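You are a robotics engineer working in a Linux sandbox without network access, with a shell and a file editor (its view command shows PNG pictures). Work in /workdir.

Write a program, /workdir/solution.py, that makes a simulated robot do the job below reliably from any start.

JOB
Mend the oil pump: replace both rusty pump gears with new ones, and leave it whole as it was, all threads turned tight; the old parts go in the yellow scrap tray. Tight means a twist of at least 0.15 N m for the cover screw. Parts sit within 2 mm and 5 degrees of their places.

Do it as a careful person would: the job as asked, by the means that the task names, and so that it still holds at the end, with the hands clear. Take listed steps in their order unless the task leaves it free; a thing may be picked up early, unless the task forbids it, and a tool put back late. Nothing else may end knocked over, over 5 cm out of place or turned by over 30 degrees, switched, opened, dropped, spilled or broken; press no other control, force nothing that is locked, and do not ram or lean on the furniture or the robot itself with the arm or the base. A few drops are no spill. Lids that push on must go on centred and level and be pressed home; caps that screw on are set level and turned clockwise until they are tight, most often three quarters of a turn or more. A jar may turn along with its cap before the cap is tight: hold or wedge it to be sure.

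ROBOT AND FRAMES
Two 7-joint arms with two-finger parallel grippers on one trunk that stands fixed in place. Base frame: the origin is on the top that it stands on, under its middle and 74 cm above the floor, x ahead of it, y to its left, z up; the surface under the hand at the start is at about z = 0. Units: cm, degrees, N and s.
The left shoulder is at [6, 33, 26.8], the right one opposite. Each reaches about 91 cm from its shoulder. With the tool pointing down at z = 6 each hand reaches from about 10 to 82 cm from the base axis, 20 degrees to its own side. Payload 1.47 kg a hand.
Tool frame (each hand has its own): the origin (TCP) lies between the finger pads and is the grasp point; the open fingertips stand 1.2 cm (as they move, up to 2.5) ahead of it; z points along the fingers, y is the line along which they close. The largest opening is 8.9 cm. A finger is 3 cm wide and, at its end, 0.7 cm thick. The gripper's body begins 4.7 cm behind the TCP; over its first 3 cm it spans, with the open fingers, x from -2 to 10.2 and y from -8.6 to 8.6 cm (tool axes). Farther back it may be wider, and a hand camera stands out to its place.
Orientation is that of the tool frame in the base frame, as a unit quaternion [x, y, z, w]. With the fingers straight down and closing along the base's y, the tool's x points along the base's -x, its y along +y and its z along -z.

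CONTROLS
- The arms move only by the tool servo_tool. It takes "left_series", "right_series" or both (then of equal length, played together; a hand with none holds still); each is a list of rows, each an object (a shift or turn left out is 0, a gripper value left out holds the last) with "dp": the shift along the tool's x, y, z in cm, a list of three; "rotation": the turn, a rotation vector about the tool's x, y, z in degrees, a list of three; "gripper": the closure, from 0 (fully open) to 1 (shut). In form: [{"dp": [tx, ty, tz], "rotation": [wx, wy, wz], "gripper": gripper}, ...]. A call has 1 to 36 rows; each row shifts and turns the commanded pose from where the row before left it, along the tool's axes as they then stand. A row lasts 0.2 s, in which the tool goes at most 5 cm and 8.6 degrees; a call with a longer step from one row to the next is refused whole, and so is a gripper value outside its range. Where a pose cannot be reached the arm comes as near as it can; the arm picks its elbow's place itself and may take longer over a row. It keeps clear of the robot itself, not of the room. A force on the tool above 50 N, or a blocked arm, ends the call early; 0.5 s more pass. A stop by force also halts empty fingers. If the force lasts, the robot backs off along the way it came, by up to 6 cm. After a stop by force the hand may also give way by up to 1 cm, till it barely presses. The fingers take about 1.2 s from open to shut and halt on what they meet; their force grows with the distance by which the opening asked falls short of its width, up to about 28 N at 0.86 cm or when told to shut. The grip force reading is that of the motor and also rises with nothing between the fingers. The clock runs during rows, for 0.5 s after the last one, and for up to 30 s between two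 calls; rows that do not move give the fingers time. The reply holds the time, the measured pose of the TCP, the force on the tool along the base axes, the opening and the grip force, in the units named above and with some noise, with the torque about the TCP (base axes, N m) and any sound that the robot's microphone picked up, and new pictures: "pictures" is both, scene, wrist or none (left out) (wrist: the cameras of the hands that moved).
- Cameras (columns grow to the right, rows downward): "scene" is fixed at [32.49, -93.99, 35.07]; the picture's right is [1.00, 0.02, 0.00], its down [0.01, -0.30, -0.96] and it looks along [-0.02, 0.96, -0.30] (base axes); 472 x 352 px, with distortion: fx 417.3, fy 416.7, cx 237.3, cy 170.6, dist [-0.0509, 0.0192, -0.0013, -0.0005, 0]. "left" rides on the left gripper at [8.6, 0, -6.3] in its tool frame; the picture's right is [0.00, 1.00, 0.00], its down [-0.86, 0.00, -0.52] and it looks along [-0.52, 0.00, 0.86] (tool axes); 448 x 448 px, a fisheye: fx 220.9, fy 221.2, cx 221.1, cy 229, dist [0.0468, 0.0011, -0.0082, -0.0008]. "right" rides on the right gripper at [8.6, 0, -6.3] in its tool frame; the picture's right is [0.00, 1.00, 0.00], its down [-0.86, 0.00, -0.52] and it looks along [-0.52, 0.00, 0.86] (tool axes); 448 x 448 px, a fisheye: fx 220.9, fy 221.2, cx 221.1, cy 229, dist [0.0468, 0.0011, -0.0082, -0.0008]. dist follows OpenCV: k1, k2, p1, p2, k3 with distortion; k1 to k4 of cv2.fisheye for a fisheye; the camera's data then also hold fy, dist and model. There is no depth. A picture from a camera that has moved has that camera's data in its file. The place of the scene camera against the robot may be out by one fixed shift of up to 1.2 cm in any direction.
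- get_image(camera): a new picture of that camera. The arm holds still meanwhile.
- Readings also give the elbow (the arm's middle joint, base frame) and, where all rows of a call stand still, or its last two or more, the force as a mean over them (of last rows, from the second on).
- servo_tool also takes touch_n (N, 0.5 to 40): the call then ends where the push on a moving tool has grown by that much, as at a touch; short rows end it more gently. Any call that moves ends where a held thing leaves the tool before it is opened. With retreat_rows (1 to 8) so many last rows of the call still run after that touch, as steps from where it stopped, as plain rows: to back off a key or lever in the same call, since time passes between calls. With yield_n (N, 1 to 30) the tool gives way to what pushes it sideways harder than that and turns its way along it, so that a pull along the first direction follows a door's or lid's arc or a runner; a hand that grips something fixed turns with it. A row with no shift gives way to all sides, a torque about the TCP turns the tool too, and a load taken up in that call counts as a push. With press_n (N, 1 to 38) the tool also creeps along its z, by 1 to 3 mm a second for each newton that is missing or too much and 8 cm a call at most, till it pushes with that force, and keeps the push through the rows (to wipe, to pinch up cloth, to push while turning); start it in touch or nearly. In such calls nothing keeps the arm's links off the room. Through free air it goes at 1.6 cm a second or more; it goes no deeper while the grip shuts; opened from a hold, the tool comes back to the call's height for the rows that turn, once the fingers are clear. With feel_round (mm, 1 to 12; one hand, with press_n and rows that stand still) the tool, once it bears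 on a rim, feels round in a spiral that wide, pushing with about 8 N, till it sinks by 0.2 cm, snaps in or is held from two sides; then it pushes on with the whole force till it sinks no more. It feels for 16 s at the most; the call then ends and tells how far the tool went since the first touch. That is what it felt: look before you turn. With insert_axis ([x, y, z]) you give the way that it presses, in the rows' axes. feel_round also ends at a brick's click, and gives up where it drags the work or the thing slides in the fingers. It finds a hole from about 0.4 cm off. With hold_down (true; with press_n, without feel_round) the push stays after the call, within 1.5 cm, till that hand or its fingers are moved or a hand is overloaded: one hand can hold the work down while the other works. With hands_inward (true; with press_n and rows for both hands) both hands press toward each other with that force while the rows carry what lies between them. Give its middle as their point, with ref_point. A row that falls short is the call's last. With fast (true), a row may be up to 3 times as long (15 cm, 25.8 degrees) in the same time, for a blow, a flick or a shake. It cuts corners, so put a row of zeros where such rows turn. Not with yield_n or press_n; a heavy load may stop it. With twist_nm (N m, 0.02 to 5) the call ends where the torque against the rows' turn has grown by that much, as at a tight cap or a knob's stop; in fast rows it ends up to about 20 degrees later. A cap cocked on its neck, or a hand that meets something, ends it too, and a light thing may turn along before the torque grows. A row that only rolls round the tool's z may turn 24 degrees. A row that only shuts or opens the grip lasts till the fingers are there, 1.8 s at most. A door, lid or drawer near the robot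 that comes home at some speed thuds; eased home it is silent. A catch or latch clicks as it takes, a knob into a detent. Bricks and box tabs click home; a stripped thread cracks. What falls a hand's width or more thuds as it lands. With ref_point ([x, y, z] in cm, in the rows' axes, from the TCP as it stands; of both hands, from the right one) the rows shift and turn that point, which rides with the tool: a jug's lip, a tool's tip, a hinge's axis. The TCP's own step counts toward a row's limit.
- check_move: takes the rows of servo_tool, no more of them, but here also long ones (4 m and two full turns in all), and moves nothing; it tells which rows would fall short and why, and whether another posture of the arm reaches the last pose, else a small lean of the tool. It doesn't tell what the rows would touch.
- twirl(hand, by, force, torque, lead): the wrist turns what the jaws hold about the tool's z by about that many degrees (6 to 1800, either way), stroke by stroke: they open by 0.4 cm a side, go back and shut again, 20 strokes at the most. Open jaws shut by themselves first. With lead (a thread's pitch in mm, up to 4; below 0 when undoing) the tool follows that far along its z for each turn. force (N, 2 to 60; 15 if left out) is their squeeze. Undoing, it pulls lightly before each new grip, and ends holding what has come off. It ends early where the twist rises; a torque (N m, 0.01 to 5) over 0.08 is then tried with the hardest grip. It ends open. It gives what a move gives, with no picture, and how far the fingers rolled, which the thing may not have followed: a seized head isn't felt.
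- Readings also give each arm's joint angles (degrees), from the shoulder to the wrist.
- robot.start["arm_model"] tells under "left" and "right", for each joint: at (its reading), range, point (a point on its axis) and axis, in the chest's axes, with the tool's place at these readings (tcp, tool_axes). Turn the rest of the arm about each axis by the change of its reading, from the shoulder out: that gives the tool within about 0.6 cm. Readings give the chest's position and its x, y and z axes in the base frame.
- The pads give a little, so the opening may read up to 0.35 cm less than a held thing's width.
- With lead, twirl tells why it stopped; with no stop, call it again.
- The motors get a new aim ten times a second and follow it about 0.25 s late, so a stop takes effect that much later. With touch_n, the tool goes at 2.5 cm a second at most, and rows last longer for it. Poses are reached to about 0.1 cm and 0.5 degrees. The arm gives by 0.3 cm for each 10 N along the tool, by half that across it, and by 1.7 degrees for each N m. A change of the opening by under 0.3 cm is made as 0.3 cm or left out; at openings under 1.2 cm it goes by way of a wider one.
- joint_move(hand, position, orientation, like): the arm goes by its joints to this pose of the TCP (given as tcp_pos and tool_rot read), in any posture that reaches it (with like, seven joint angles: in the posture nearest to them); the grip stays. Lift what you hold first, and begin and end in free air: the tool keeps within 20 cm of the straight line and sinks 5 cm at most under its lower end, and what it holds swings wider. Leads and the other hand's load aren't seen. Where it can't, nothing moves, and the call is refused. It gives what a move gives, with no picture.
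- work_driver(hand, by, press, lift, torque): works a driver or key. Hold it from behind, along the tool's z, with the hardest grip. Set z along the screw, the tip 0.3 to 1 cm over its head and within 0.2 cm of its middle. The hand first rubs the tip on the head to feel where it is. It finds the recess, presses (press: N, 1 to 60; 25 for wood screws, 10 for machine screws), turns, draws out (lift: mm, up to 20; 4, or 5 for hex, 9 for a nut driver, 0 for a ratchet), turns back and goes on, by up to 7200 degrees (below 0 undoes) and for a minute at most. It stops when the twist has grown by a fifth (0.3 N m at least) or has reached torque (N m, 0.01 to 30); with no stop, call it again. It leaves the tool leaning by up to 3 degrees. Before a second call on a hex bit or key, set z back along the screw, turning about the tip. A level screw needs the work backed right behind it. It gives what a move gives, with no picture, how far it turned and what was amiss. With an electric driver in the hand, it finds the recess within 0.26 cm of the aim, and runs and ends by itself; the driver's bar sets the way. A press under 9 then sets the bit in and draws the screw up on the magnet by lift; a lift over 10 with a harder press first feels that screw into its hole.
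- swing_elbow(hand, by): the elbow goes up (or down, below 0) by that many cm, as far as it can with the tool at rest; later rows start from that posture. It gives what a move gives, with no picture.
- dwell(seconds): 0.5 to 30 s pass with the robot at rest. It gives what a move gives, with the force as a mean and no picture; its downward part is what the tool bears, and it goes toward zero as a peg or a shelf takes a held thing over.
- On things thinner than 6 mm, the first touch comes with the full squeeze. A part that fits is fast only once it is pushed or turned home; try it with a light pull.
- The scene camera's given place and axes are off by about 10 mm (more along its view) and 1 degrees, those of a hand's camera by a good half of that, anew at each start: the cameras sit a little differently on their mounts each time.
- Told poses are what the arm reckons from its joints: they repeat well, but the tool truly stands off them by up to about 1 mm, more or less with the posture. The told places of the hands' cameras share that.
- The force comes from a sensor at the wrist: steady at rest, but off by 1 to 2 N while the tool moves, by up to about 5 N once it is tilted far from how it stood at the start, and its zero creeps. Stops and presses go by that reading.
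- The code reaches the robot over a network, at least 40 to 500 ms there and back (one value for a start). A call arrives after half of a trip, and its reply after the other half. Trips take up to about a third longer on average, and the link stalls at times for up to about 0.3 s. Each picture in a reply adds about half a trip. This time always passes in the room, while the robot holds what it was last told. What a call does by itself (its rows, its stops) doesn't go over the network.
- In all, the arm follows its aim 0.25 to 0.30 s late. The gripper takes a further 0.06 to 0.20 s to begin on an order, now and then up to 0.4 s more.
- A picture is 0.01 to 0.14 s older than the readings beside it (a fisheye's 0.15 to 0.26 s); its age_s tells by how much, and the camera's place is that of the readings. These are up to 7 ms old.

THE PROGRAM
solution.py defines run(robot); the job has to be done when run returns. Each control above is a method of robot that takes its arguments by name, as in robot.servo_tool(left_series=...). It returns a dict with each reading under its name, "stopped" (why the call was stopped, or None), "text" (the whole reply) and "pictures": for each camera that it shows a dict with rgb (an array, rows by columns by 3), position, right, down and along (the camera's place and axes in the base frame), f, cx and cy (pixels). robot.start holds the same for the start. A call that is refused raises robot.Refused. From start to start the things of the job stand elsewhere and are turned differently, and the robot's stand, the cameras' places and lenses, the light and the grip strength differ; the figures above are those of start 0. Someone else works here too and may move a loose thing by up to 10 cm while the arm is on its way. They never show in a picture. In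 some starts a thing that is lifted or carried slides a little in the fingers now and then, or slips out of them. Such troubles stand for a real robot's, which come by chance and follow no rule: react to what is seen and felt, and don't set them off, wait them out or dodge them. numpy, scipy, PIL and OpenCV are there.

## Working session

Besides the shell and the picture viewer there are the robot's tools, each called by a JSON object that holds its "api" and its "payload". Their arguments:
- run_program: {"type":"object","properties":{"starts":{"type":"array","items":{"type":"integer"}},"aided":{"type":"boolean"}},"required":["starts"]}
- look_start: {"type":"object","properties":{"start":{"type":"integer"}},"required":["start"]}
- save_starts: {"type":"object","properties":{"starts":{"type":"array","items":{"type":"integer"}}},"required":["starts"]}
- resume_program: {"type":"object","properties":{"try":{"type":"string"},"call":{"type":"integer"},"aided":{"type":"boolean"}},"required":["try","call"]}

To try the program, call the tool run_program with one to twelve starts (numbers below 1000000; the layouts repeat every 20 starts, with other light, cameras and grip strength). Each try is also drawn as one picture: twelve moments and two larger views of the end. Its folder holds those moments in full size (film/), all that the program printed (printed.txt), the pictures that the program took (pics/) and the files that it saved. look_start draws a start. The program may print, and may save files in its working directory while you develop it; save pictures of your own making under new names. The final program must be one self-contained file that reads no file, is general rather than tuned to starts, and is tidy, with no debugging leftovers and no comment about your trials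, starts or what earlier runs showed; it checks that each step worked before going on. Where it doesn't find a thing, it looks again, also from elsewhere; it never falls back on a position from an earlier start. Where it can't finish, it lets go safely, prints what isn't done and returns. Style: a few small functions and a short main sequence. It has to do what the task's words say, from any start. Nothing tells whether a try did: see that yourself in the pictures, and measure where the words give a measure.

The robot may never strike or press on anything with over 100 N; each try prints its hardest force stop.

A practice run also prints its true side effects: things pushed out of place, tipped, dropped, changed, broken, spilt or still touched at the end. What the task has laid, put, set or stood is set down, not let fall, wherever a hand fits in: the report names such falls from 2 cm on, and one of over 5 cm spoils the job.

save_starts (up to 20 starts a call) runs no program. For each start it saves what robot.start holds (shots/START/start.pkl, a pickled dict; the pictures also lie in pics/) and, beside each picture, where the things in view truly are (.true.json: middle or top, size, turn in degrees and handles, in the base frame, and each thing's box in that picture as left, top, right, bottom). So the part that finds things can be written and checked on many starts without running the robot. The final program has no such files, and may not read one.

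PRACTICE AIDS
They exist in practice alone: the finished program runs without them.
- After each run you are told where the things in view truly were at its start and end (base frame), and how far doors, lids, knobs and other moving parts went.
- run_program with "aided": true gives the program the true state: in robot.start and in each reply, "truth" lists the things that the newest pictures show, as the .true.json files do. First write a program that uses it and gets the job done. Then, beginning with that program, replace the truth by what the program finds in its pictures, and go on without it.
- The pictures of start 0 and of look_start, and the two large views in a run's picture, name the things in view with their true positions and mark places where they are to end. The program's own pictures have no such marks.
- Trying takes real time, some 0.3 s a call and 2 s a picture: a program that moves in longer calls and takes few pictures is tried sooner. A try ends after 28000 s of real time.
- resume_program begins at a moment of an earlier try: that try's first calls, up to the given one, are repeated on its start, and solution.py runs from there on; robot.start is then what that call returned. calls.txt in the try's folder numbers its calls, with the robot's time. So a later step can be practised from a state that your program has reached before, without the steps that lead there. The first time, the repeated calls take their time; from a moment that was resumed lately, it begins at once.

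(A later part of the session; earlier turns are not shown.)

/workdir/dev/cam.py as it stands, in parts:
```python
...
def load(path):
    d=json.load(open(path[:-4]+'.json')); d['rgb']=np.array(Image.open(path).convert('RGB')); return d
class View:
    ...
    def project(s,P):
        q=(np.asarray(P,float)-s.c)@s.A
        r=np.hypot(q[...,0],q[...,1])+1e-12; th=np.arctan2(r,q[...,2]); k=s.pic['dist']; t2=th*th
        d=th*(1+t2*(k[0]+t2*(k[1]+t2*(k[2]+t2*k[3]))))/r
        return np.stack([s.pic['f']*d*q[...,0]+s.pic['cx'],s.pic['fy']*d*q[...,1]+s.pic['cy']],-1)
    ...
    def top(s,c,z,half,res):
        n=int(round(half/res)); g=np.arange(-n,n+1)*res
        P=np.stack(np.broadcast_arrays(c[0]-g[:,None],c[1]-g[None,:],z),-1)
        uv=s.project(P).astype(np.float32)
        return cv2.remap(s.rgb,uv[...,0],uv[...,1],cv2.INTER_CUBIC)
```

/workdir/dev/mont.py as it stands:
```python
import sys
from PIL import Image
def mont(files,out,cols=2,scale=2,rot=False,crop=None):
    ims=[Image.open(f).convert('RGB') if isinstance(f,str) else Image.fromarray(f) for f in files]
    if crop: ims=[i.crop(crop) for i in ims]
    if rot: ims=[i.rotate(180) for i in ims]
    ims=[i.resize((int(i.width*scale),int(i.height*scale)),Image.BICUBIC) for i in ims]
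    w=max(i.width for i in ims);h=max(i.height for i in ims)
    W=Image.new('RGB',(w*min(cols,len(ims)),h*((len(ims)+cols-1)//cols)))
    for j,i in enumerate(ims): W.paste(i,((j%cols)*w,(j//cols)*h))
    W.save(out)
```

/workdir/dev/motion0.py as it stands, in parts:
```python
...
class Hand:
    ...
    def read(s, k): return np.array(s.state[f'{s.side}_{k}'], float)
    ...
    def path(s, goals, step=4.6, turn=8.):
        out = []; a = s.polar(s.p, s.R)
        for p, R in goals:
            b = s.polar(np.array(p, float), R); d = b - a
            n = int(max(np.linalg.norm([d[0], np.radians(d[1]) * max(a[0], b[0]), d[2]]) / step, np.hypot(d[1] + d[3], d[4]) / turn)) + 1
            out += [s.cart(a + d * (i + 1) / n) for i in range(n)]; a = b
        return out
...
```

View /workdir/v/a.png

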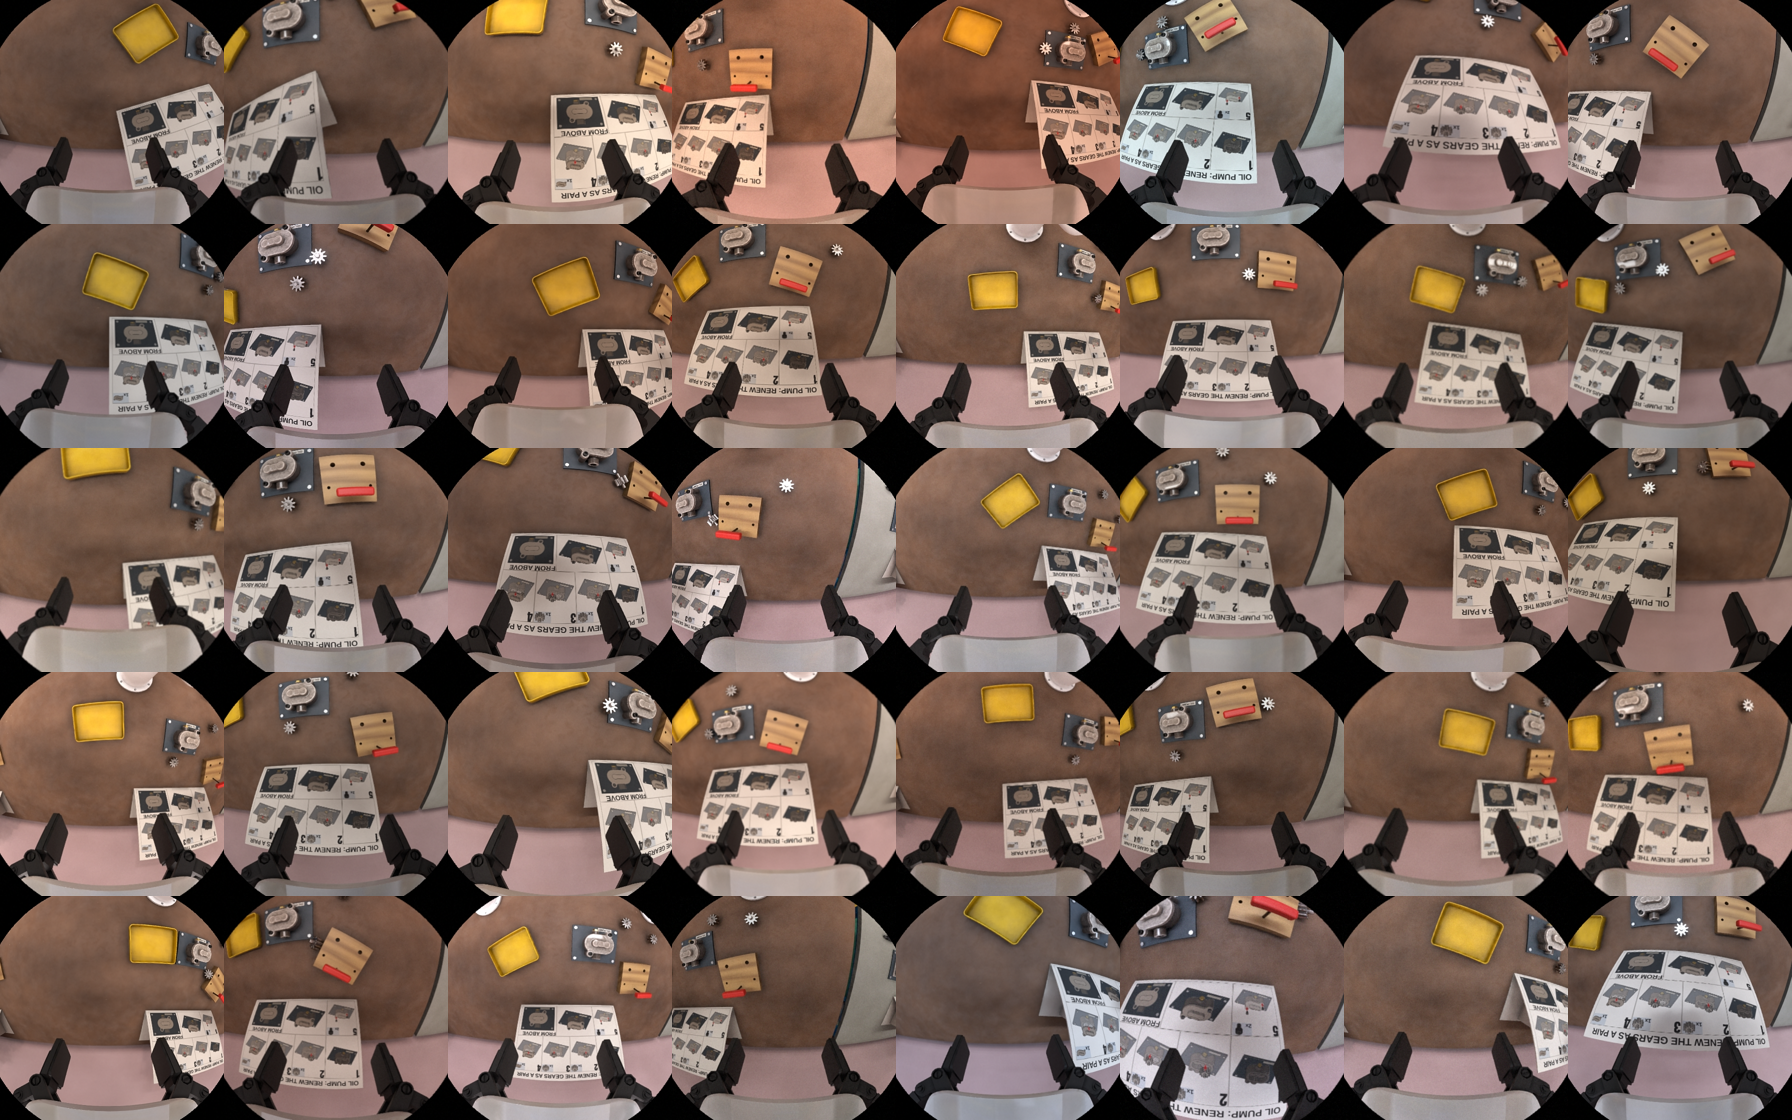

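```bash
cd /workdir; python3 - <<'E'
import pickle,sys,numpy as np
sys.path.insert(0,'dev')
from mont import mont
from cam import *
allT=pickle.load(open('dev/allT.pkl','rb'))
res={}
ims=[]
for k in range(20):
    s=pickle.load(open(f'shots/{k}/start.pkl','rb'))
    for c in('left','right'):
        V=View(s['pictures'][c]); rgb=V.rgb.astype(float)
        g=np.stack(np.meshgrid(np.arange(10,45,.7),np.arange(-25,25,.7)+V.c[1],[0.]),-1).reshape(-1,3)
        uv=V.project(g); ok=(np.hypot(*(uv-224).T)<220)&(uv[:,1]<280)&(uv.min(1)>1)&(uv.max(1)<446)
        tab=np.median(rgb[uv[ok,1].astype(int),uv[ok,0].astype(int)],0)
        res.setdefault('table',[]).append(np.r_[tab,np.log(tab[0]/tab[2]),np.log(tab[0]/tab[1])])
        ims.append(np.clip(rgb/tab*[115,85,68],0,255).astype(np.uint8))
        for t in allT[k]:
            n=t['name'];p=np.array(t['centre'])
            if n=='pump cover': n='plate'; p=np.array([p[0]+5,p[1]+4,.8])
            elif n=='red hex key': p[2]=10.5
            elif n=='gear board': p[2]=3.2
            elif n=='yellow scrap tray': p[2]=.4
            elif n=='new pump gear' and not t['tilt']: p[2]=3.9
            else: continue
            u=V.project(p)
            if np.hypot(*(u-224))>215 or u.min()<4 or u[1]>280 or np.linalg.norm(p[:2]-V.c[:2])>25: continue
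            col=np.median(rgb[int(u[1])-2:int(u[1])+3,int(u[0])-2:int(u[0])+3].reshape(-1,3),0)
            l=np.log((col+2)/(tab+2))
            res.setdefault(n,[]).append(np.r_[l,l[2]-l[0],l[1]-l[0],l[1]-l[2]])
np.set_printoptions(precision=2,suppress=True,linewidth=150)
for n,v in res.items():
    v=np.array(v); print(n,len(v),'\n  min',v.min(0),'\n  p15',np.percentile(v,15,0),'\n  med',np.median(v,0),'\n  max',v.max(0))
mont(ims,'v/a.png',8,.5)
E
```

```text
table 40 
  min [96.   72.   53.    0.26  0.15] 
  p15 [104.    77.85  62.     0.41   0.26] 
  med [112.5   85.5   72.     0.48   0.28] 
  max [147.   105.    93.     0.85   0.49]
plate 21 
  min [-1.04 -0.86 -0.69  0.35  0.18 -0.32] 
  p15 [-0.55 -0.24  0.08  0.49  0.28 -0.24] 
  med [-0.34 -0.05  0.18  0.52  0.28 -0.23] 
  max [-0.17  0.11  0.33  0.63  0.33 -0.17]
yellow scrap tray 17 
  min [ 0.57  0.6  -0.33 -0.98  0.01  0.72] 
  p15 [ 0.61  0.64 -0.25 -0.91  0.02  0.86] 
  med [ 0.64  0.68 -0.22 -0.85  0.03  0.88] 
  max [ 0.69  0.73 -0.05 -0.7   0.08  1.02]
red hex key 15 
  min [ 0.41 -0.47 -0.43 -0.96 -1.   -0.13] 
  p15 [ 0.51 -0.38 -0.36 -0.87 -0.95 -0.11] 
  med [ 0.6  -0.24 -0.15 -0.76 -0.83 -0.08] 
  max [ 0.73  0.28  0.22 -0.3  -0.13  0.17]
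gear board 15 
  min [ 0.33  0.32  0.13 -0.2  -0.01  0.11] 
  p15 [ 0.37  0.38  0.21 -0.18  0.01  0.13] 
  med [ 0.43  0.45  0.28 -0.13  0.02  0.16] 
  max [ 0.56  0.61  0.45 -0.07  0.04  0.2 ]
new pump gear 21 
  min [-0.2  -0.08  0.04  0.1   0.05 -0.24] 
  p15 [ 0.24  0.41  0.54  0.28  0.18 -0.18] 
  med [ 0.64  0.89  1.05  0.35  0.2  -0.14] 
  max [ 0.87  1.13  1.3   0.53  0.29 -0.04]
```

View /workdir/v/a.png

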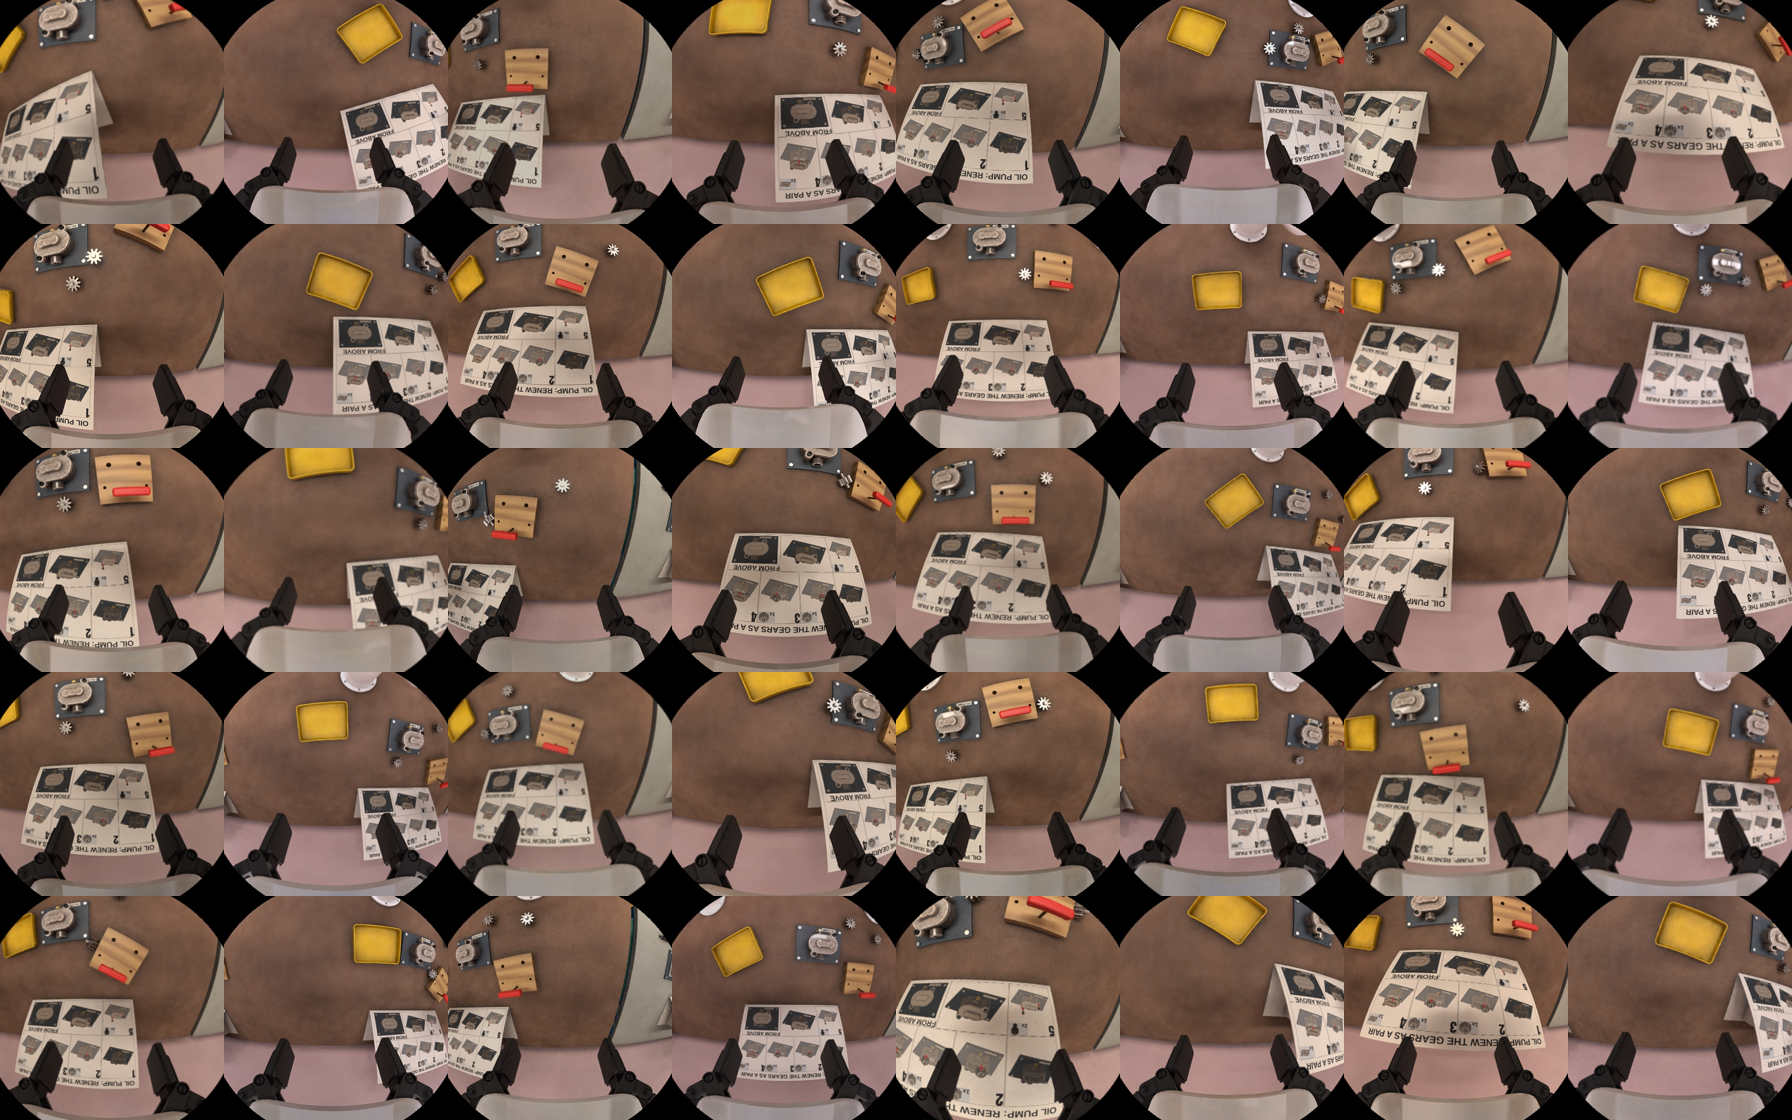

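```bash
cd /workdir; python3 - <<'E'
import pickle,sys,numpy as np,cv2
sys.path.insert(0,'dev')
from mont import mont
from cam import *
d=pickle.load(open('runs/015_start9/shots.pkl','rb'))
ims=[]
for i,s in enumerate(d['shots']):
    if s['tag']=='gear' and np.linalg.norm(s['tcp'][:2]-[35.6,17.4])<9:
        V=View(s['pic']); ims.append(V.top([35.6,17.4],2.1,7,.035))
d=pickle.load(open('runs/015_start11/shots.pkl','rb'))
for i,s in enumerate(d['shots']):
    if i in (9,10,11,12,14):
        V=View(s['pic']); ims.append(V.top([26.2,4.9],2.2,7,.035))
mont(ims,'v/a.png',4,1)
E
cat runs/015_start6/printed.txt | cut -c1-200 | tail -22; cat runs/015_start11/printed.txt | cut -c1-200| tail -12
```

```text
CHECK left [ 0.1  7.1 13. ] 200 left hand would fall short: row 4, 5, 6 (row 4: the arm would meet the robot's body; short by 1.0 cm and 0.0 degrees; another posture of the arm reaches the last pose) 
SHORT left [ 0.1  7.1 13. ] 200 [ 4.37 -0.79 12.99] None ["left hand out of reach, approached as far as the arm can: row 4 (row 4: the arm would meet the robot's body; short by 1.0 cm and 0.0 degrees)
CHECK left [ 6.7  9.5 13. ] 200 left hand would fall short: row 1, 2, 3 (row 1: the arm would meet the robot's body; short by 3.5 cm and 0.0 degrees; another posture of the arm reaches the last pose) 
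SHORT left [ 6.7  9.5 13. ] 200 [ 4.4  -0.82 12.99] None ["left hand out of reach, approached as far as the arm can: row 1 (row 1: the arm would meet the robot's body; short by 3.5 cm and 0.0 degrees)
CHECK left [ 6.7  9.5 13. ] 130 left hand would fall short: row 1, 2, 3 (row 1: the arm would meet the robot's body; short by 3.5 cm and 8.0 degrees; no clear posture reaches the last pose from here; 
SHORT left [ 6.7  9.5 13. ] 130 [ 4.4  -0.82 12.99] None ["left hand out of reach, approached as far as the arm can: row 1 (row 1: the arm would meet the robot's body; short by 3.5 cm and 8.0 degrees)
SHORT left [27.  6. 13.] 110 [13.84 20.81 13.03] None []
grip 26.7 1.27 [0.1, -0.5, 0.0] 8.28
  tw 0.08 STOP -0.04 [-91.0] -166
  tw 0.12 STOP -0.04 [-93.0] -172
  tw 0.16 no 0.05 [-97.0] 165
  tw 0.2 no 0.09 [-98.0] 141
  tw 0.24 no 0.04 [-98.0] 117
  tw 0.28 no 0.12 [-99.0] 93
  undo 0.08 STOP 0.14 [-99.0] 95
  undo 0.14 no -0.05 [-93.0] 119
grip 27.6 1.28 [0.8, -1.1, 0.1] 8.32
  tw 0.08 STOP -0.02 [-90.0] -163
  tw 0.12 STOP 0.0 [-95.0] 174
  tw 0.16 STOP -0.04 [-101.0] 168
  tw 0.2 STOP -0.05 [-104.0] 165
  tw 0.24 STOP 0.04 [-107.0] 160
  tw 0.28 no 0.07 [-108.0] 136
  undo 0.08 no -0.03 [-108.0] 160
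  undo 0.14 STOP 0.02 [-108.0] 164
```

View /workdir/v/a.png

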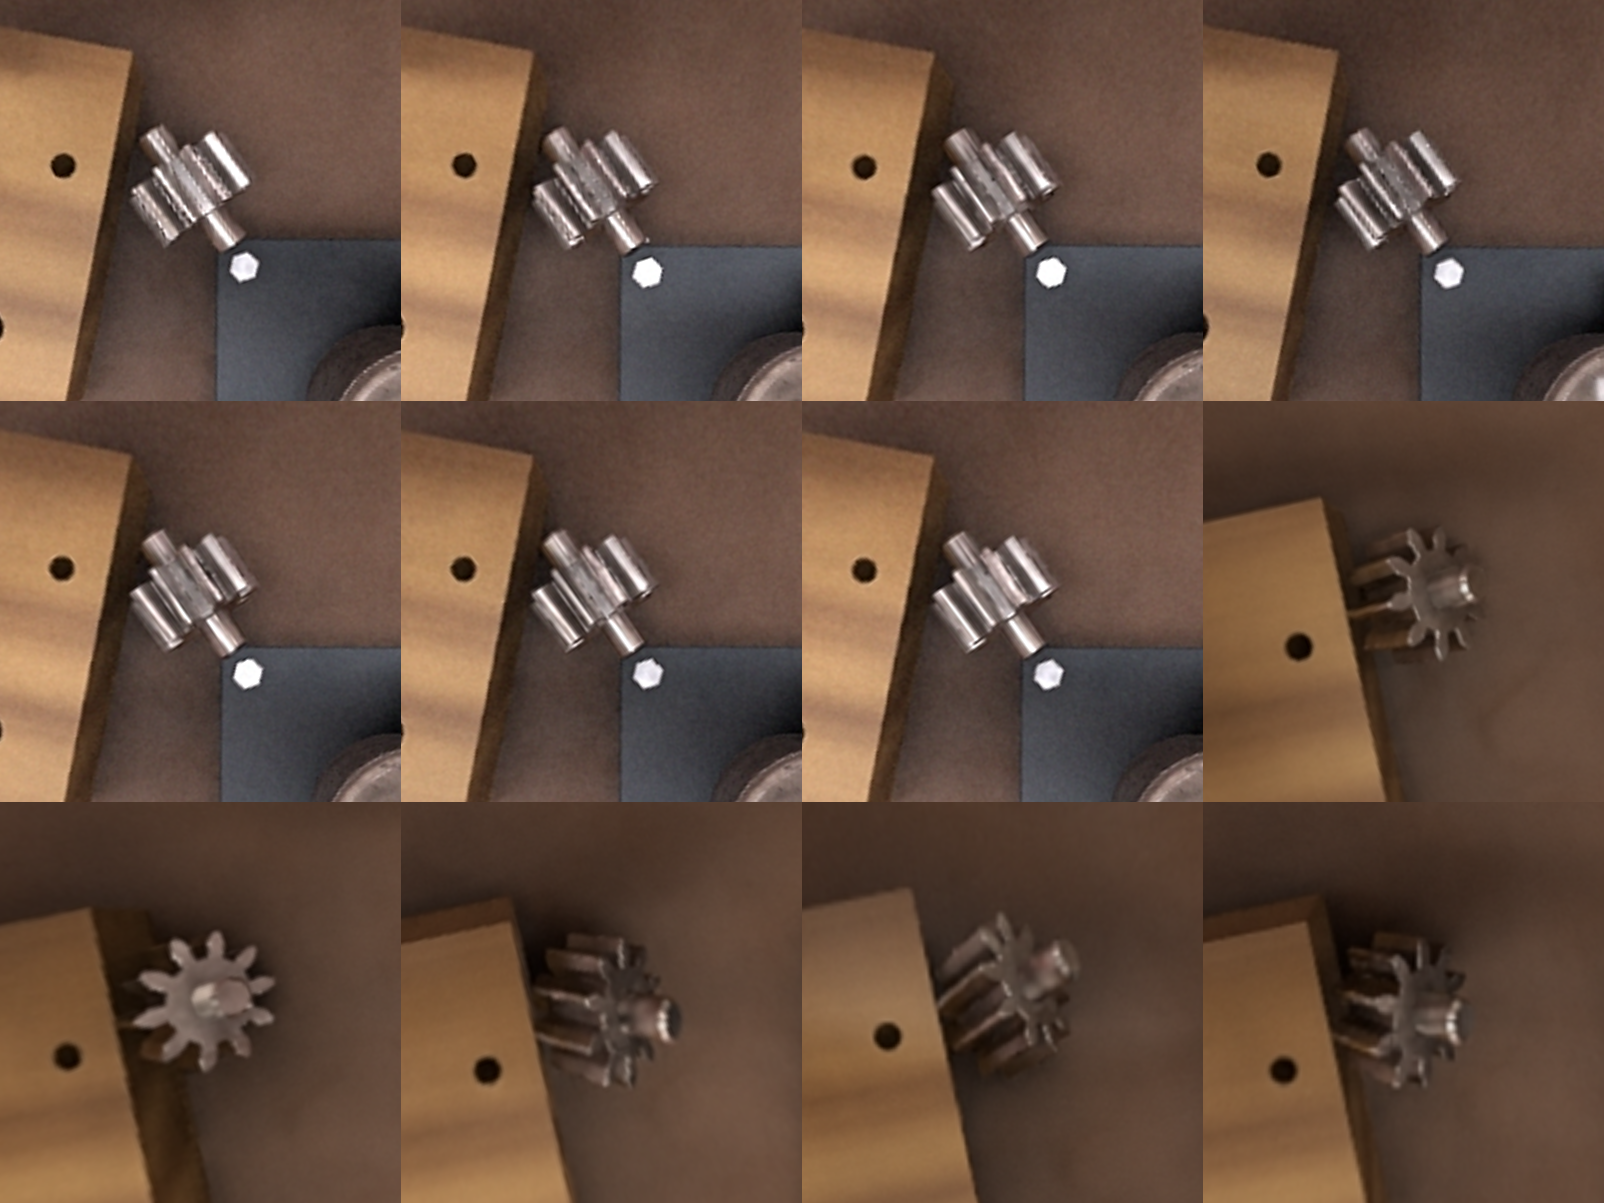

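```bash
cd /workdir
ls runs/006_start0/pics | head -50 | tr '\n' ' '; ls runs/013_start0/pics runs/012_start0/pics runs/005_start0/pics| grep png | tr '\n' ' '; python3 - <<'E'
import sys,glob
sys.path.insert(0,'dev')
from mont import mont
f=sorted(glob.glob('runs/006_start0/pics/*t.png'))+sorted(glob.glob('runs/005_start0/pics/*t.png'))+sorted(glob.glob('runs/012_start0/pics/*t.png'))
f=[x for x in f if '/000_' not in x]
print(f); mont(f[:24],'v/a.png',6,.66)
E
```

```text
063_left.json 063_left.png 070_right.json 070_right.png 074_right.json 074_right.png 076_right.json 076_right.png 082_right.json 082_right.png 086_right.json 086_right.png 088_right.json 088_right.png 089_right.json 089_right.png 093_left.json 093_left.png 096_left.json 096_left.png 097_left.json 097_left.png 098_right.json 098_right.png 099_right.json 099_right.png 102_left.json 102_left.png 000_left.png 000_right.png 000_scene.png 011_left.png 013_left.png 015_left.png 017_left.png 019_left.png 021_left.png 033_left.png 035_left.png 037_left.png 039_left.png 041_left.png 043_left.png 046_left.png 049_left.png 050_left.png 051_left.png 053_left.png 055_left.png 058_left.png 059_left.png 060_left.png 062_left.png 254_left.png 256_left.png 257_left.png 258_left.png 261_left.png 262_left.png 263_left.png 267_left.png 268_left.png 269_left.png 271_left.png 258_left.png 263_left.png 264_left.png 265_left.png 266_left.png 267_left.png 268_left.png 272_left.png 273_left.png 274_left.png 277_left.png 278_left.png 279_left.png 282_left.png ['runs/006_start0/pics/063_left.png', 'runs/006_start0/pics/070_right.png', 'runs/006_start0/pics/074_right.png', 'runs/006_start0/pics/076_right.png', 'runs/006_start0/pics/082_right.png', 'runs/006_start0/pics/086_right.png', 'runs/006_start0/pics/088_right.png', 'runs/006_start0/pics/089_right.png',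 'runs/006_start0/pics/093_left.png', 'runs/006_start0/pics/096_left.png', 'runs/006_start0/pics/097_left.png', 'runs/006_start0/pics/098_right.png', 'runs/006_start0/pics/099_right.png', 'runs/006_start0/pics/102_left.png', 'runs/005_start0/pics/011_left.png', 'runs/005_start0/pics/013_left.png', 'runs/005_start0/pics/015_left.png', 'runs/005_start0/pics/017_left.png', 'runs/005_start0/pics/019_left.png', 'runs/005_start0/pics/021_left.png', 'runs/005_start0/pics/033_left.png', 'runs/005_start0/pics/035_left.png', 'runs/005_start0/pics/037_left.png', 'runs/005_start0/pics/039_left.png', 'runs/005_start0/pics/041_left.png', 'runs/005_start0/pics/043_left.png', 'runs/005_start0/pics/046_left.png', 'runs/005_start0/pics/049_left.png', 'runs/005_start0/pics/050_left.png', 'runs/005_start0/pics/051_left.png', 'runs/005_start0/pics/053_left.png', 'runs/005_start0/pics/055_left.png', 'runs/005_start0/pics/058_left.png', 'runs/005_start0/pics/059_left.png', 'runs/005_start0/pics/060_left.png', 'runs/005_start0/pics/062_left.png', 'runs/012_start0/pics/254_left.png', 'runs/012_start0/pics/256_left.png', 'runs/012_start0/pics/257_left.png', 'runs/012_start0/pics/258_left.png', 'runs/012_start0/pics/261_left.png', 'runs/012_start0/pics/262_left.png', 'runs/012_start0/pics/263_left.png', 'runs/012_start0/pics/267_left.png', 'runs/012_start0/pics/268_left.png', 'runs/012_start0/pics/269_left.png', 'runs/012_start0/pics/271_left.png']
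```

View /workdir/v/a.png

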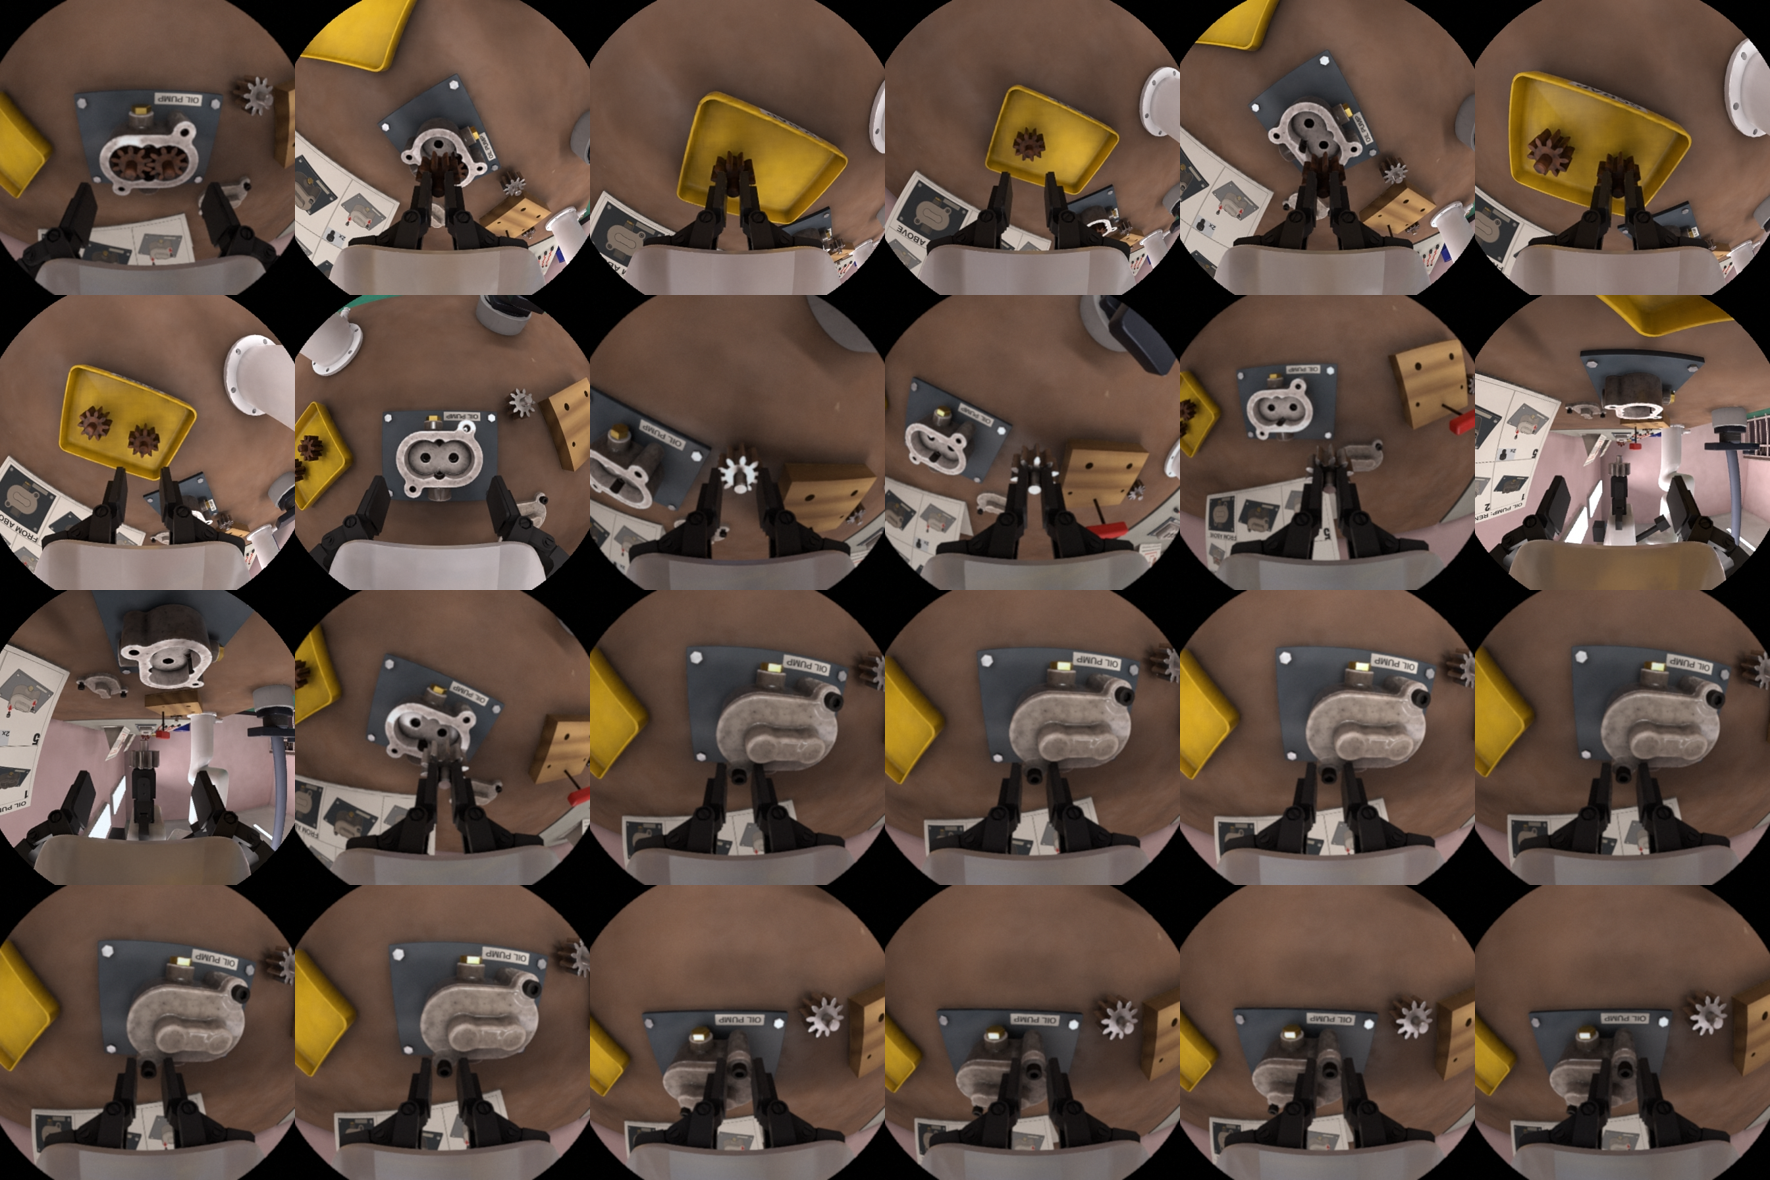

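```bash
cd /workdir; cat > dev/p1_base.py <<'E'
"""Mend the oil pump: swap its two rusty gears for new ones and screw the cover down again."""
from collections import namedtuple

import cv2
import numpy as np
from scipy import ndimage
from scipy.optimize import least_squares
from scipy.spatial.transform import Rotation

# The parts, in cm. Places on the pump are counted from its middle; its long side is its y.
BOLTS = [(5.5, 7.4), (5.5, -7.4), (-5.5, -7.4), (-5.5, 7.4)]
SCREWS = [(3.5, -3.1), (-3.5, 3.1)]
SHAFTS = [(0, 1.75), (0, -1.75)]
BOLT_TOP, HOUSING_TOP, KEY_TOP = 1.25, 4.8, 11.0
COVER_THICK, HEAD_HIGH, PITCH = 0.9, 0.8, 0.125
STUB, GEAR_THICK = 1.5, 2.2
TIP = 2.45      # the nearly shut fingertips stand this far ahead of the TCP

Pose = namedtuple('Pose', 'xy turn score', defaults=[0., 1.])


class Trouble(Exception):
    """A step did not work out."""


def wrap(angle, period=360.):
    return (angle + period / 2) % period - period / 2


def unit(angle):
    return np.stack([np.cos(np.radians(angle)), np.sin(np.radians(angle))], -1)


def bearing(v):
    return np.degrees(np.arctan2(v[1], v[0]))


def apart(a, b):
    return np.linalg.norm(np.subtract(a, b), axis=-1)


def raised(xy, z):
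    xy = np.asarray(xy, float)
    return np.concatenate([xy, np.broadcast_to(z, xy.shape[:-1])[..., None]], -1)


def placed(points, pose):
    """Points of a thing's own frame in the base frame."""
    points = np.array(points, float)
    points[..., :2] = pose.xy + points[..., :1] * unit(pose.turn) + points[..., 1:2] * unit(pose.turn + 90)
    return points

E
cat > dev/p2_vision.py <<'E'

# ---------------------------------------------------------------- pictures

class View:
    """A hand camera's picture. `fix` corrects the camera's mount (shift, turn) and is shared by its views."""

    def __init__(self, picture, fix):
        self.picture, self.fix = picture, fix
        u, _, vt = np.linalg.svd(np.array([picture[k] for k in ('right', 'down', 'along')], float).T)
        self.told_axes = u @ vt
        tone = np.log(picture['rgb'] + np.float32(6))
        samples = tone[40:270:4, 70:380:4].reshape(-1, 3)
        table = np.median(samples, 0)
        for width in (.2, .12, .08):
            off = samples - table
            table = np.median(samples[np.ptp(off, axis=1) <= max(width, np.percentile(np.ptp(off, axis=1), 20))], 0)
        self.tone = tone - table    # log colour, zero on the bare table

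    @property
    def origin(self):
        return self.picture['position'] + self.told_axes @ self.fix[:3]

    def project(self, points):
        pic = self.picture
        axes = self.told_axes @ Rotation.from_rotvec(self.fix[3:], degrees=True).as_matrix()
        q = (points - self.origin) @ axes
        radius = np.hypot(q[..., 0], q[..., 1]) + 1e-9
        theta = np.arctan2(radius, q[..., 2])
        scale = theta * np.polyval([*pic['dist'][::-1], 1], theta ** 2) / radius
        return q[..., :2] * scale[..., None] * [pic['f'], pic['fy']] + [pic['cx'], pic['cy']]

    def cast(self, points, z):
        """Where the rays through these points meet the level z."""
        rays = points - self.origin
        return self.origin[:2] + rays[..., :2] * ((z - self.origin[2]) / rays[..., 2:])

    def sample(self, cue, points, last_row=280):
        """A colour cue at a grid of points, and which of them the picture shows clear of the fingers."""
        u, v = np.moveaxis(self.project(points), -1, 0).astype(np.float32)
        seen = (np.hypot(u - self.picture['cx'], v - self.picture['cy']) < 245) & (abs(u - 224) < 220)
        return cv2.remap(cue(*cv2.split(self.tone)), u, v, cv2.INTER_CUBIC), seen & (v > 3) & (v < last_row)


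def steel(r, g, b):
    return np.clip(b, -.6, 1.)


def slate(r, g, b):
    return np.clip(b - r, 0, .5) * 2 * np.clip(1 - 2 * g, 0, 1)


def yellow(r, g, b):
    return np.clip((g - b - .3) * 3, 0, 1)


def red(r, g, b):
    return np.clip((r - g - .15) * 3, 0, 1)


def rust(r, g, b):
    return np.clip(r, -1.2, .3)


def grid(xy, half, step):
    ticks = np.arange(-round(half / step), round(half / step) + 1) * step
    return xy + np.stack(np.meshgrid(ticks, ticks), -1)


# ---------------------------------------------------------------- what things look like
# A model is a level to match on, a radius, a colour cue, and shaded flat faces in the order to paint them.

Model = namedtuple('Model', 'level radius cue faces')


def disc(xy, radius, z):
    return raised(xy + radius * unit(np.arange(0, 360, 15)), z)


def slab(half_x, half_y, z):
    return raised([(half_x, half_y), (half_x, -half_y), (-half_x, -half_y), (-half_x, half_y)], z)


def teeth(z):
    flank = np.array([(1.3, -12), (1.75, -9), (2.15, -3), (2.15, 3), (1.75, 9), (1.3, 12)])
    return raised(np.concatenate([flank[:, :1] * unit(flank[:, 1] + 36 * k) for k in range(10)]), z)


def stadium(z):
    arc = 3.25 * unit(np.arange(0, 181, 15)) + SHAFTS[0]
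    return raised(np.concatenate([arc, -arc]), z)


def gear_model(level, cue=steel):
    return Model(level, 2.4, cue, [(teeth(level), 1)])


def cover_model(foot):
    top = foot + COVER_THICK
    return Model(top, 6.4, steel, [(stadium(top), 1)] + [(disc(s, 1.05, top), 1) for s in SCREWS]
                 + [(disc(s, .65, top + h), -.5) for s in SCREWS for h in (.5, .9, 1.3)])


PLATE = Model(.8, 12.5, slate, [(slab(6.5, 8.4, .8), 1), (stadium(5), .3)])
BOLT = Model(BOLT_TOP, .85, steel, [(disc((0, 0), .5, BOLT_TOP), 1)])
TRAY = Model(3., 12., yellow, [(slab(6.5, 8.5, 3.), 1)])


def locate(views, model, xy, reach, step, turns=(0.,), edge=None):
    """The pose within reach of xy at which the model fits the views best.

    The views are redrawn as maps of the model's level; `edge` keeps only detail finer than that."""
    def detail(image, seen):
        def blur(sigma):
            return cv2.GaussianBlur(image * seen, (0, 0), sigma) / (cv2.GaussianBlur(seen, (0, 0), sigma) + 1e-4)
        return (blur(.8) - blur((edge or model.radius) / step)) * seen

    n, m = round(model.radius / step), round(reach / step)
    scores, weight = np.zeros((len(turns), 2 * m + 1, 2 * m + 1)), 1e-6
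    for view in views:
        image, seen = view.sample(model.cue, raised(grid(xy, (n + m) * step, step), model.level))
        seen = seen.astype(np.float32)
        image = detail(image, seen)
        round_window = np.float32(apart(grid(0, n, 1), 0) <= n)
        power = cv2.matchTemplate(image ** 2, round_window, cv2.TM_CCORR)
        share = cv2.matchTemplate(seen, round_window, cv2.TM_CCORR) / round_window.sum()
        share = np.clip(share * 2 - 1, 0, 1)
        weight = weight + share
        for score, turn in zip(scores, turns):
            pattern = paint(view, model, Pose(np.array(xy), turn), n, step)
            pattern = detail(pattern, np.ones_like(pattern)) * round_window
            score += share * cv2.matchTemplate(image, pattern, cv2.TM_CCORR) / (
                np.sqrt(np.maximum(power, 0) + 1e-3 * round_window.sum()) * np.linalg.norm(pattern))
    scores /= np.maximum(weight, 1)
    best = np.unravel_index(scores.argmax(), scores.shape)
    t, row, column = [i + summit(scores[best[:k] + (slice(None),) + best[k + 1:]], i) for k, i in enumerate(best)]
    return Pose(xy + (np.array([column, row]) - m) * step, np.interp(t, range(len(turns)), turns), scores[best])


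def paint(view, model, pose, n, step):
    """The model as this view would show it on a map of 2n + 1 cells a side."""
    canvas = np.zeros((4 * (2 * n + 1),) * 2, np.float32)
    for corners, shade in model.faces(view, pose) if callable(model.faces) else model.faces:
        cells = (view.cast(placed(corners, pose), model.level) - pose.xy) / step + n
        cv2.fillPoly(canvas, [np.int32(np.round((cells * 4 + 1.5) * 16))], float(shade), shift=4)
    return cv2.resize(canvas, (2 * n + 1,) * 2, interpolation=cv2.INTER_AREA)


def summit(values, i):
    """How far the true peak lies from the highest sample."""
    if not 0 < i < len(values) - 1:
        return 0.
    a, b, c = values[i - 1:i + 2]
    return (a - c) / (2 * (a - 2 * b + c) - 1e-12)


def spot_bolts(view, pump, reach):
    """The plate's bolts that the view shows: their numbers and pixels."""
    found = []
    for i, xy in enumerate(placed(BOLTS, pump)):
        over_rim = view.cast(raised(xy, BOLT_TOP), HOUSING_TOP + COVER_THICK)
        body = [(SHAFTS, 3.9), (SCREWS, 1.9)]
        if all(apart(placed(middles, pump), over_rim).min() > radius for middles, radius in body):
            bolt = locate([view], BOLT, xy, reach, .05)
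            if bolt.score > .6:
                found.append((i, view.project(raised(bolt.xy, BOLT_TOP))))
    return found


def calibrate(views, pump):
    """Fit the camera's mount (kept in the views' fix) and the pump's pose to the bolts in several views."""
    fix = views[0].fix

    def misses(x):
        fix[:] = x[:6]
        bolts = raised(placed(BOLTS, Pose(x[6:8], x[8])), BOLT_TOP)
        return np.concatenate([view.project(bolts[i]) - pixel for view, i, pixel in marks] + [x[:6] * .1])

    for reach in (1.5, .8, .3):
        marks = [(view, *mark) for view in views for mark in spot_bolts(view, pump, reach)]
        x = least_squares(misses, [*fix, *pump.xy, pump.turn], loss='cauchy', f_scale=4 * reach).x
        good = np.sum(apart(misses(x)[:-6].reshape(-1, 2), 0) < 1.5)
        pump = Pose(x[6:8], x[8], good)
    return pump

E
cat > dev/t1.py <<'E'
import pickle,sys,time
exec(open('dev/p1_base.py').read()+open('dev/p2_vision.py').read())
sys.path.insert(0,'dev')
from mont import mont
np.set_printoptions(precision=2,suppress=True,linewidth=150)
def overlay(view,model,pose,half=None,step=None,size=440):
    half=half or model.radius*1.3; step=2*half/size
    uv=view.project(raised(grid(pose.xy,half,step),model.level)).astype(np.float32)
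    im=cv2.remap(view.picture['rgb'],uv[...,0],uv[...,1],cv2.INTER_CUBIC); n=im.shape[0]//2
    for c,s in (model.faces(view,pose) if callable(model.faces) else model.faces):
        cells=(view.cast(placed(c,pose),model.level)-pose.xy)/step+n
        cv2.polylines(im,[np.int32(cells*16)],True,(0,255,0),1,cv2.LINE_AA,4)
    return np.ascontiguousarray(im.transpose(1,0,2)[::-1,::-1])
if __name__=='__main__':
  ims=[]
  for k in (11,9,6,2):
    d=pickle.load(open(f'runs/015_start{k}/shots.pkl','rb'))
    print(k,[t['centre'] for t in d['truth'] if t['name']=='pump cover'])
    for hand in('left','right'):
        fix=np.zeros(6); V=[(s['tag'],View(s['pic'],fix)) for s in d['shots'] if s['hand']==hand]
        t0=time.time()
        p=locate([v for t,v in V if t in('survey','high')],PLATE,np.array([25.,0]),40,.5,np.arange(-90,90,10.)); t1=time.time()
        q=calibrate([v for t,v in V if t in('cal','high')],p)
        print('  ',hand,p.xy,round(p.turn,1),round(p.score,2),'|',q.xy,round(q.turn,2),q.score,fix,round(t1-t0,1),round(time.time()-t1,1))
        if k==11 and hand=='left':
            W=[v for t,v in V]
            for i in (16,17,18,19):
                v=View(d['shots'][i]['pic'],fix); g=locate([v],gear_model(3.7),np.array([33.,-12]),1.5,.05,np.arange(-21,22,3.),.5); print('gear',g)
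                if i in (16,17,19): ims.append(overlay(v,gear_model(3.7),g))
            for i in (4,5,8):
                v=View(d['shots'][i]['pic'],fix); g=locate([v],cover_model(4.8),q.xy,1,.1,np.arange(-6,7,2.),.5); print('cover',g)
                if i!=5: ims.append(overlay(v,cover_model(4.8),q))
            ims.append(overlay(View(d['shots'][3]['pic'],fix),PLATE,q,11))
  mont(ims,'v/a.png',3,1.2)
E
python3 dev/t1.py
```

```text
11 [[22.2, -12.0, 6.1]]
   left [ 21.76 -12.93] -2.6 0.7 | [ 22.14 -12.05] 0.14 21 [-0.07 -0.11  1.35 -0.02  0.57 -0.57] 0.2 1.1
gear Pose(xy=array([ 33.53, -12.36]), turn=np.float64(6.42962102569194), score=np.float64(0.9144348722125318))
gear Pose(xy=array([ 33.45, -12.4 ]), turn=np.float64(6.347226006906494), score=np.float64(0.9044105130095358))
gear Pose(xy=array([ 33.48, -12.31]), turn=np.float64(6.085742833080916), score=np.float64(0.9097940589961443))
gear Pose(xy=array([ 33.45, -12.31]), turn=np.float64(6.369319606565366), score=np.float64(0.9169208603660007))
cover Pose(xy=array([ 22.17, -12.03]), turn=np.float64(0.3912548622218024), score=np.float64(0.6488607298271848))
cover Pose(xy=array([ 22.07, -12.09]), turn=np.float64(0.11692901984419635), score=np.float64(0.43916043639183044))
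cover Pose(xy=array([ 22.05, -12.04]), turn=np.float64(0.1416777623758705), score=np.float64(0.7046123579861088))
   right [ 21.4  -13.29] -1.0 0.77 | [ 22.18 -12.02] 0.09 23 [ 0.78  0.59  0.22 -0.32 -0.3   0.07] 0.2 0.9
9 [[27.2, 8.0, 6.1]]
   left [27.55  8.89] -1.2 0.8 | [27.12  8.03] 0.72 24 [-0.05 -0.12 -0.99 -0.19  0.58 -0.86] 0.1 1.1
   right [27.51  7.9 ] -1.6 0.77 | [27.13  8.02] 0.35 20 [ 0.53 -0.01  0.73  0.52  0.17 -0.79] 0.1 0.7
6 [[17.2, -12.0, 6.1]]
   left [ 16.41 -13.  ] -1.5 0.73 | [ 17.27 -11.98] -0.14 23 [ 0.34  0.59 -0.03 -0.61  0.22 -0.12] 0.1 0.9
   right [ 16.67 -12.3 ] -0.5 0.75 | [ 17.17 -12.  ] 0.06 21 [-0.49 -0.19 -0.19 -0.88  0.14  0.03] 0.1 0.8
2 [[27.2, 28.0, 6.1]]
   left [27.07 28.33] -1.1 0.69 | [27.18 27.97] -0.4 20 [ 0.19  0.07  0.6   0.03 -0.46  0.62] 0.1 0.7
   right [27.19 27.8 ] -0.1 0.63 | [27.24 28.05] 0.24 20 [ 0.28  0.12 -1.23 -0.31 -0.11  0.53] 0.1 0.8
```

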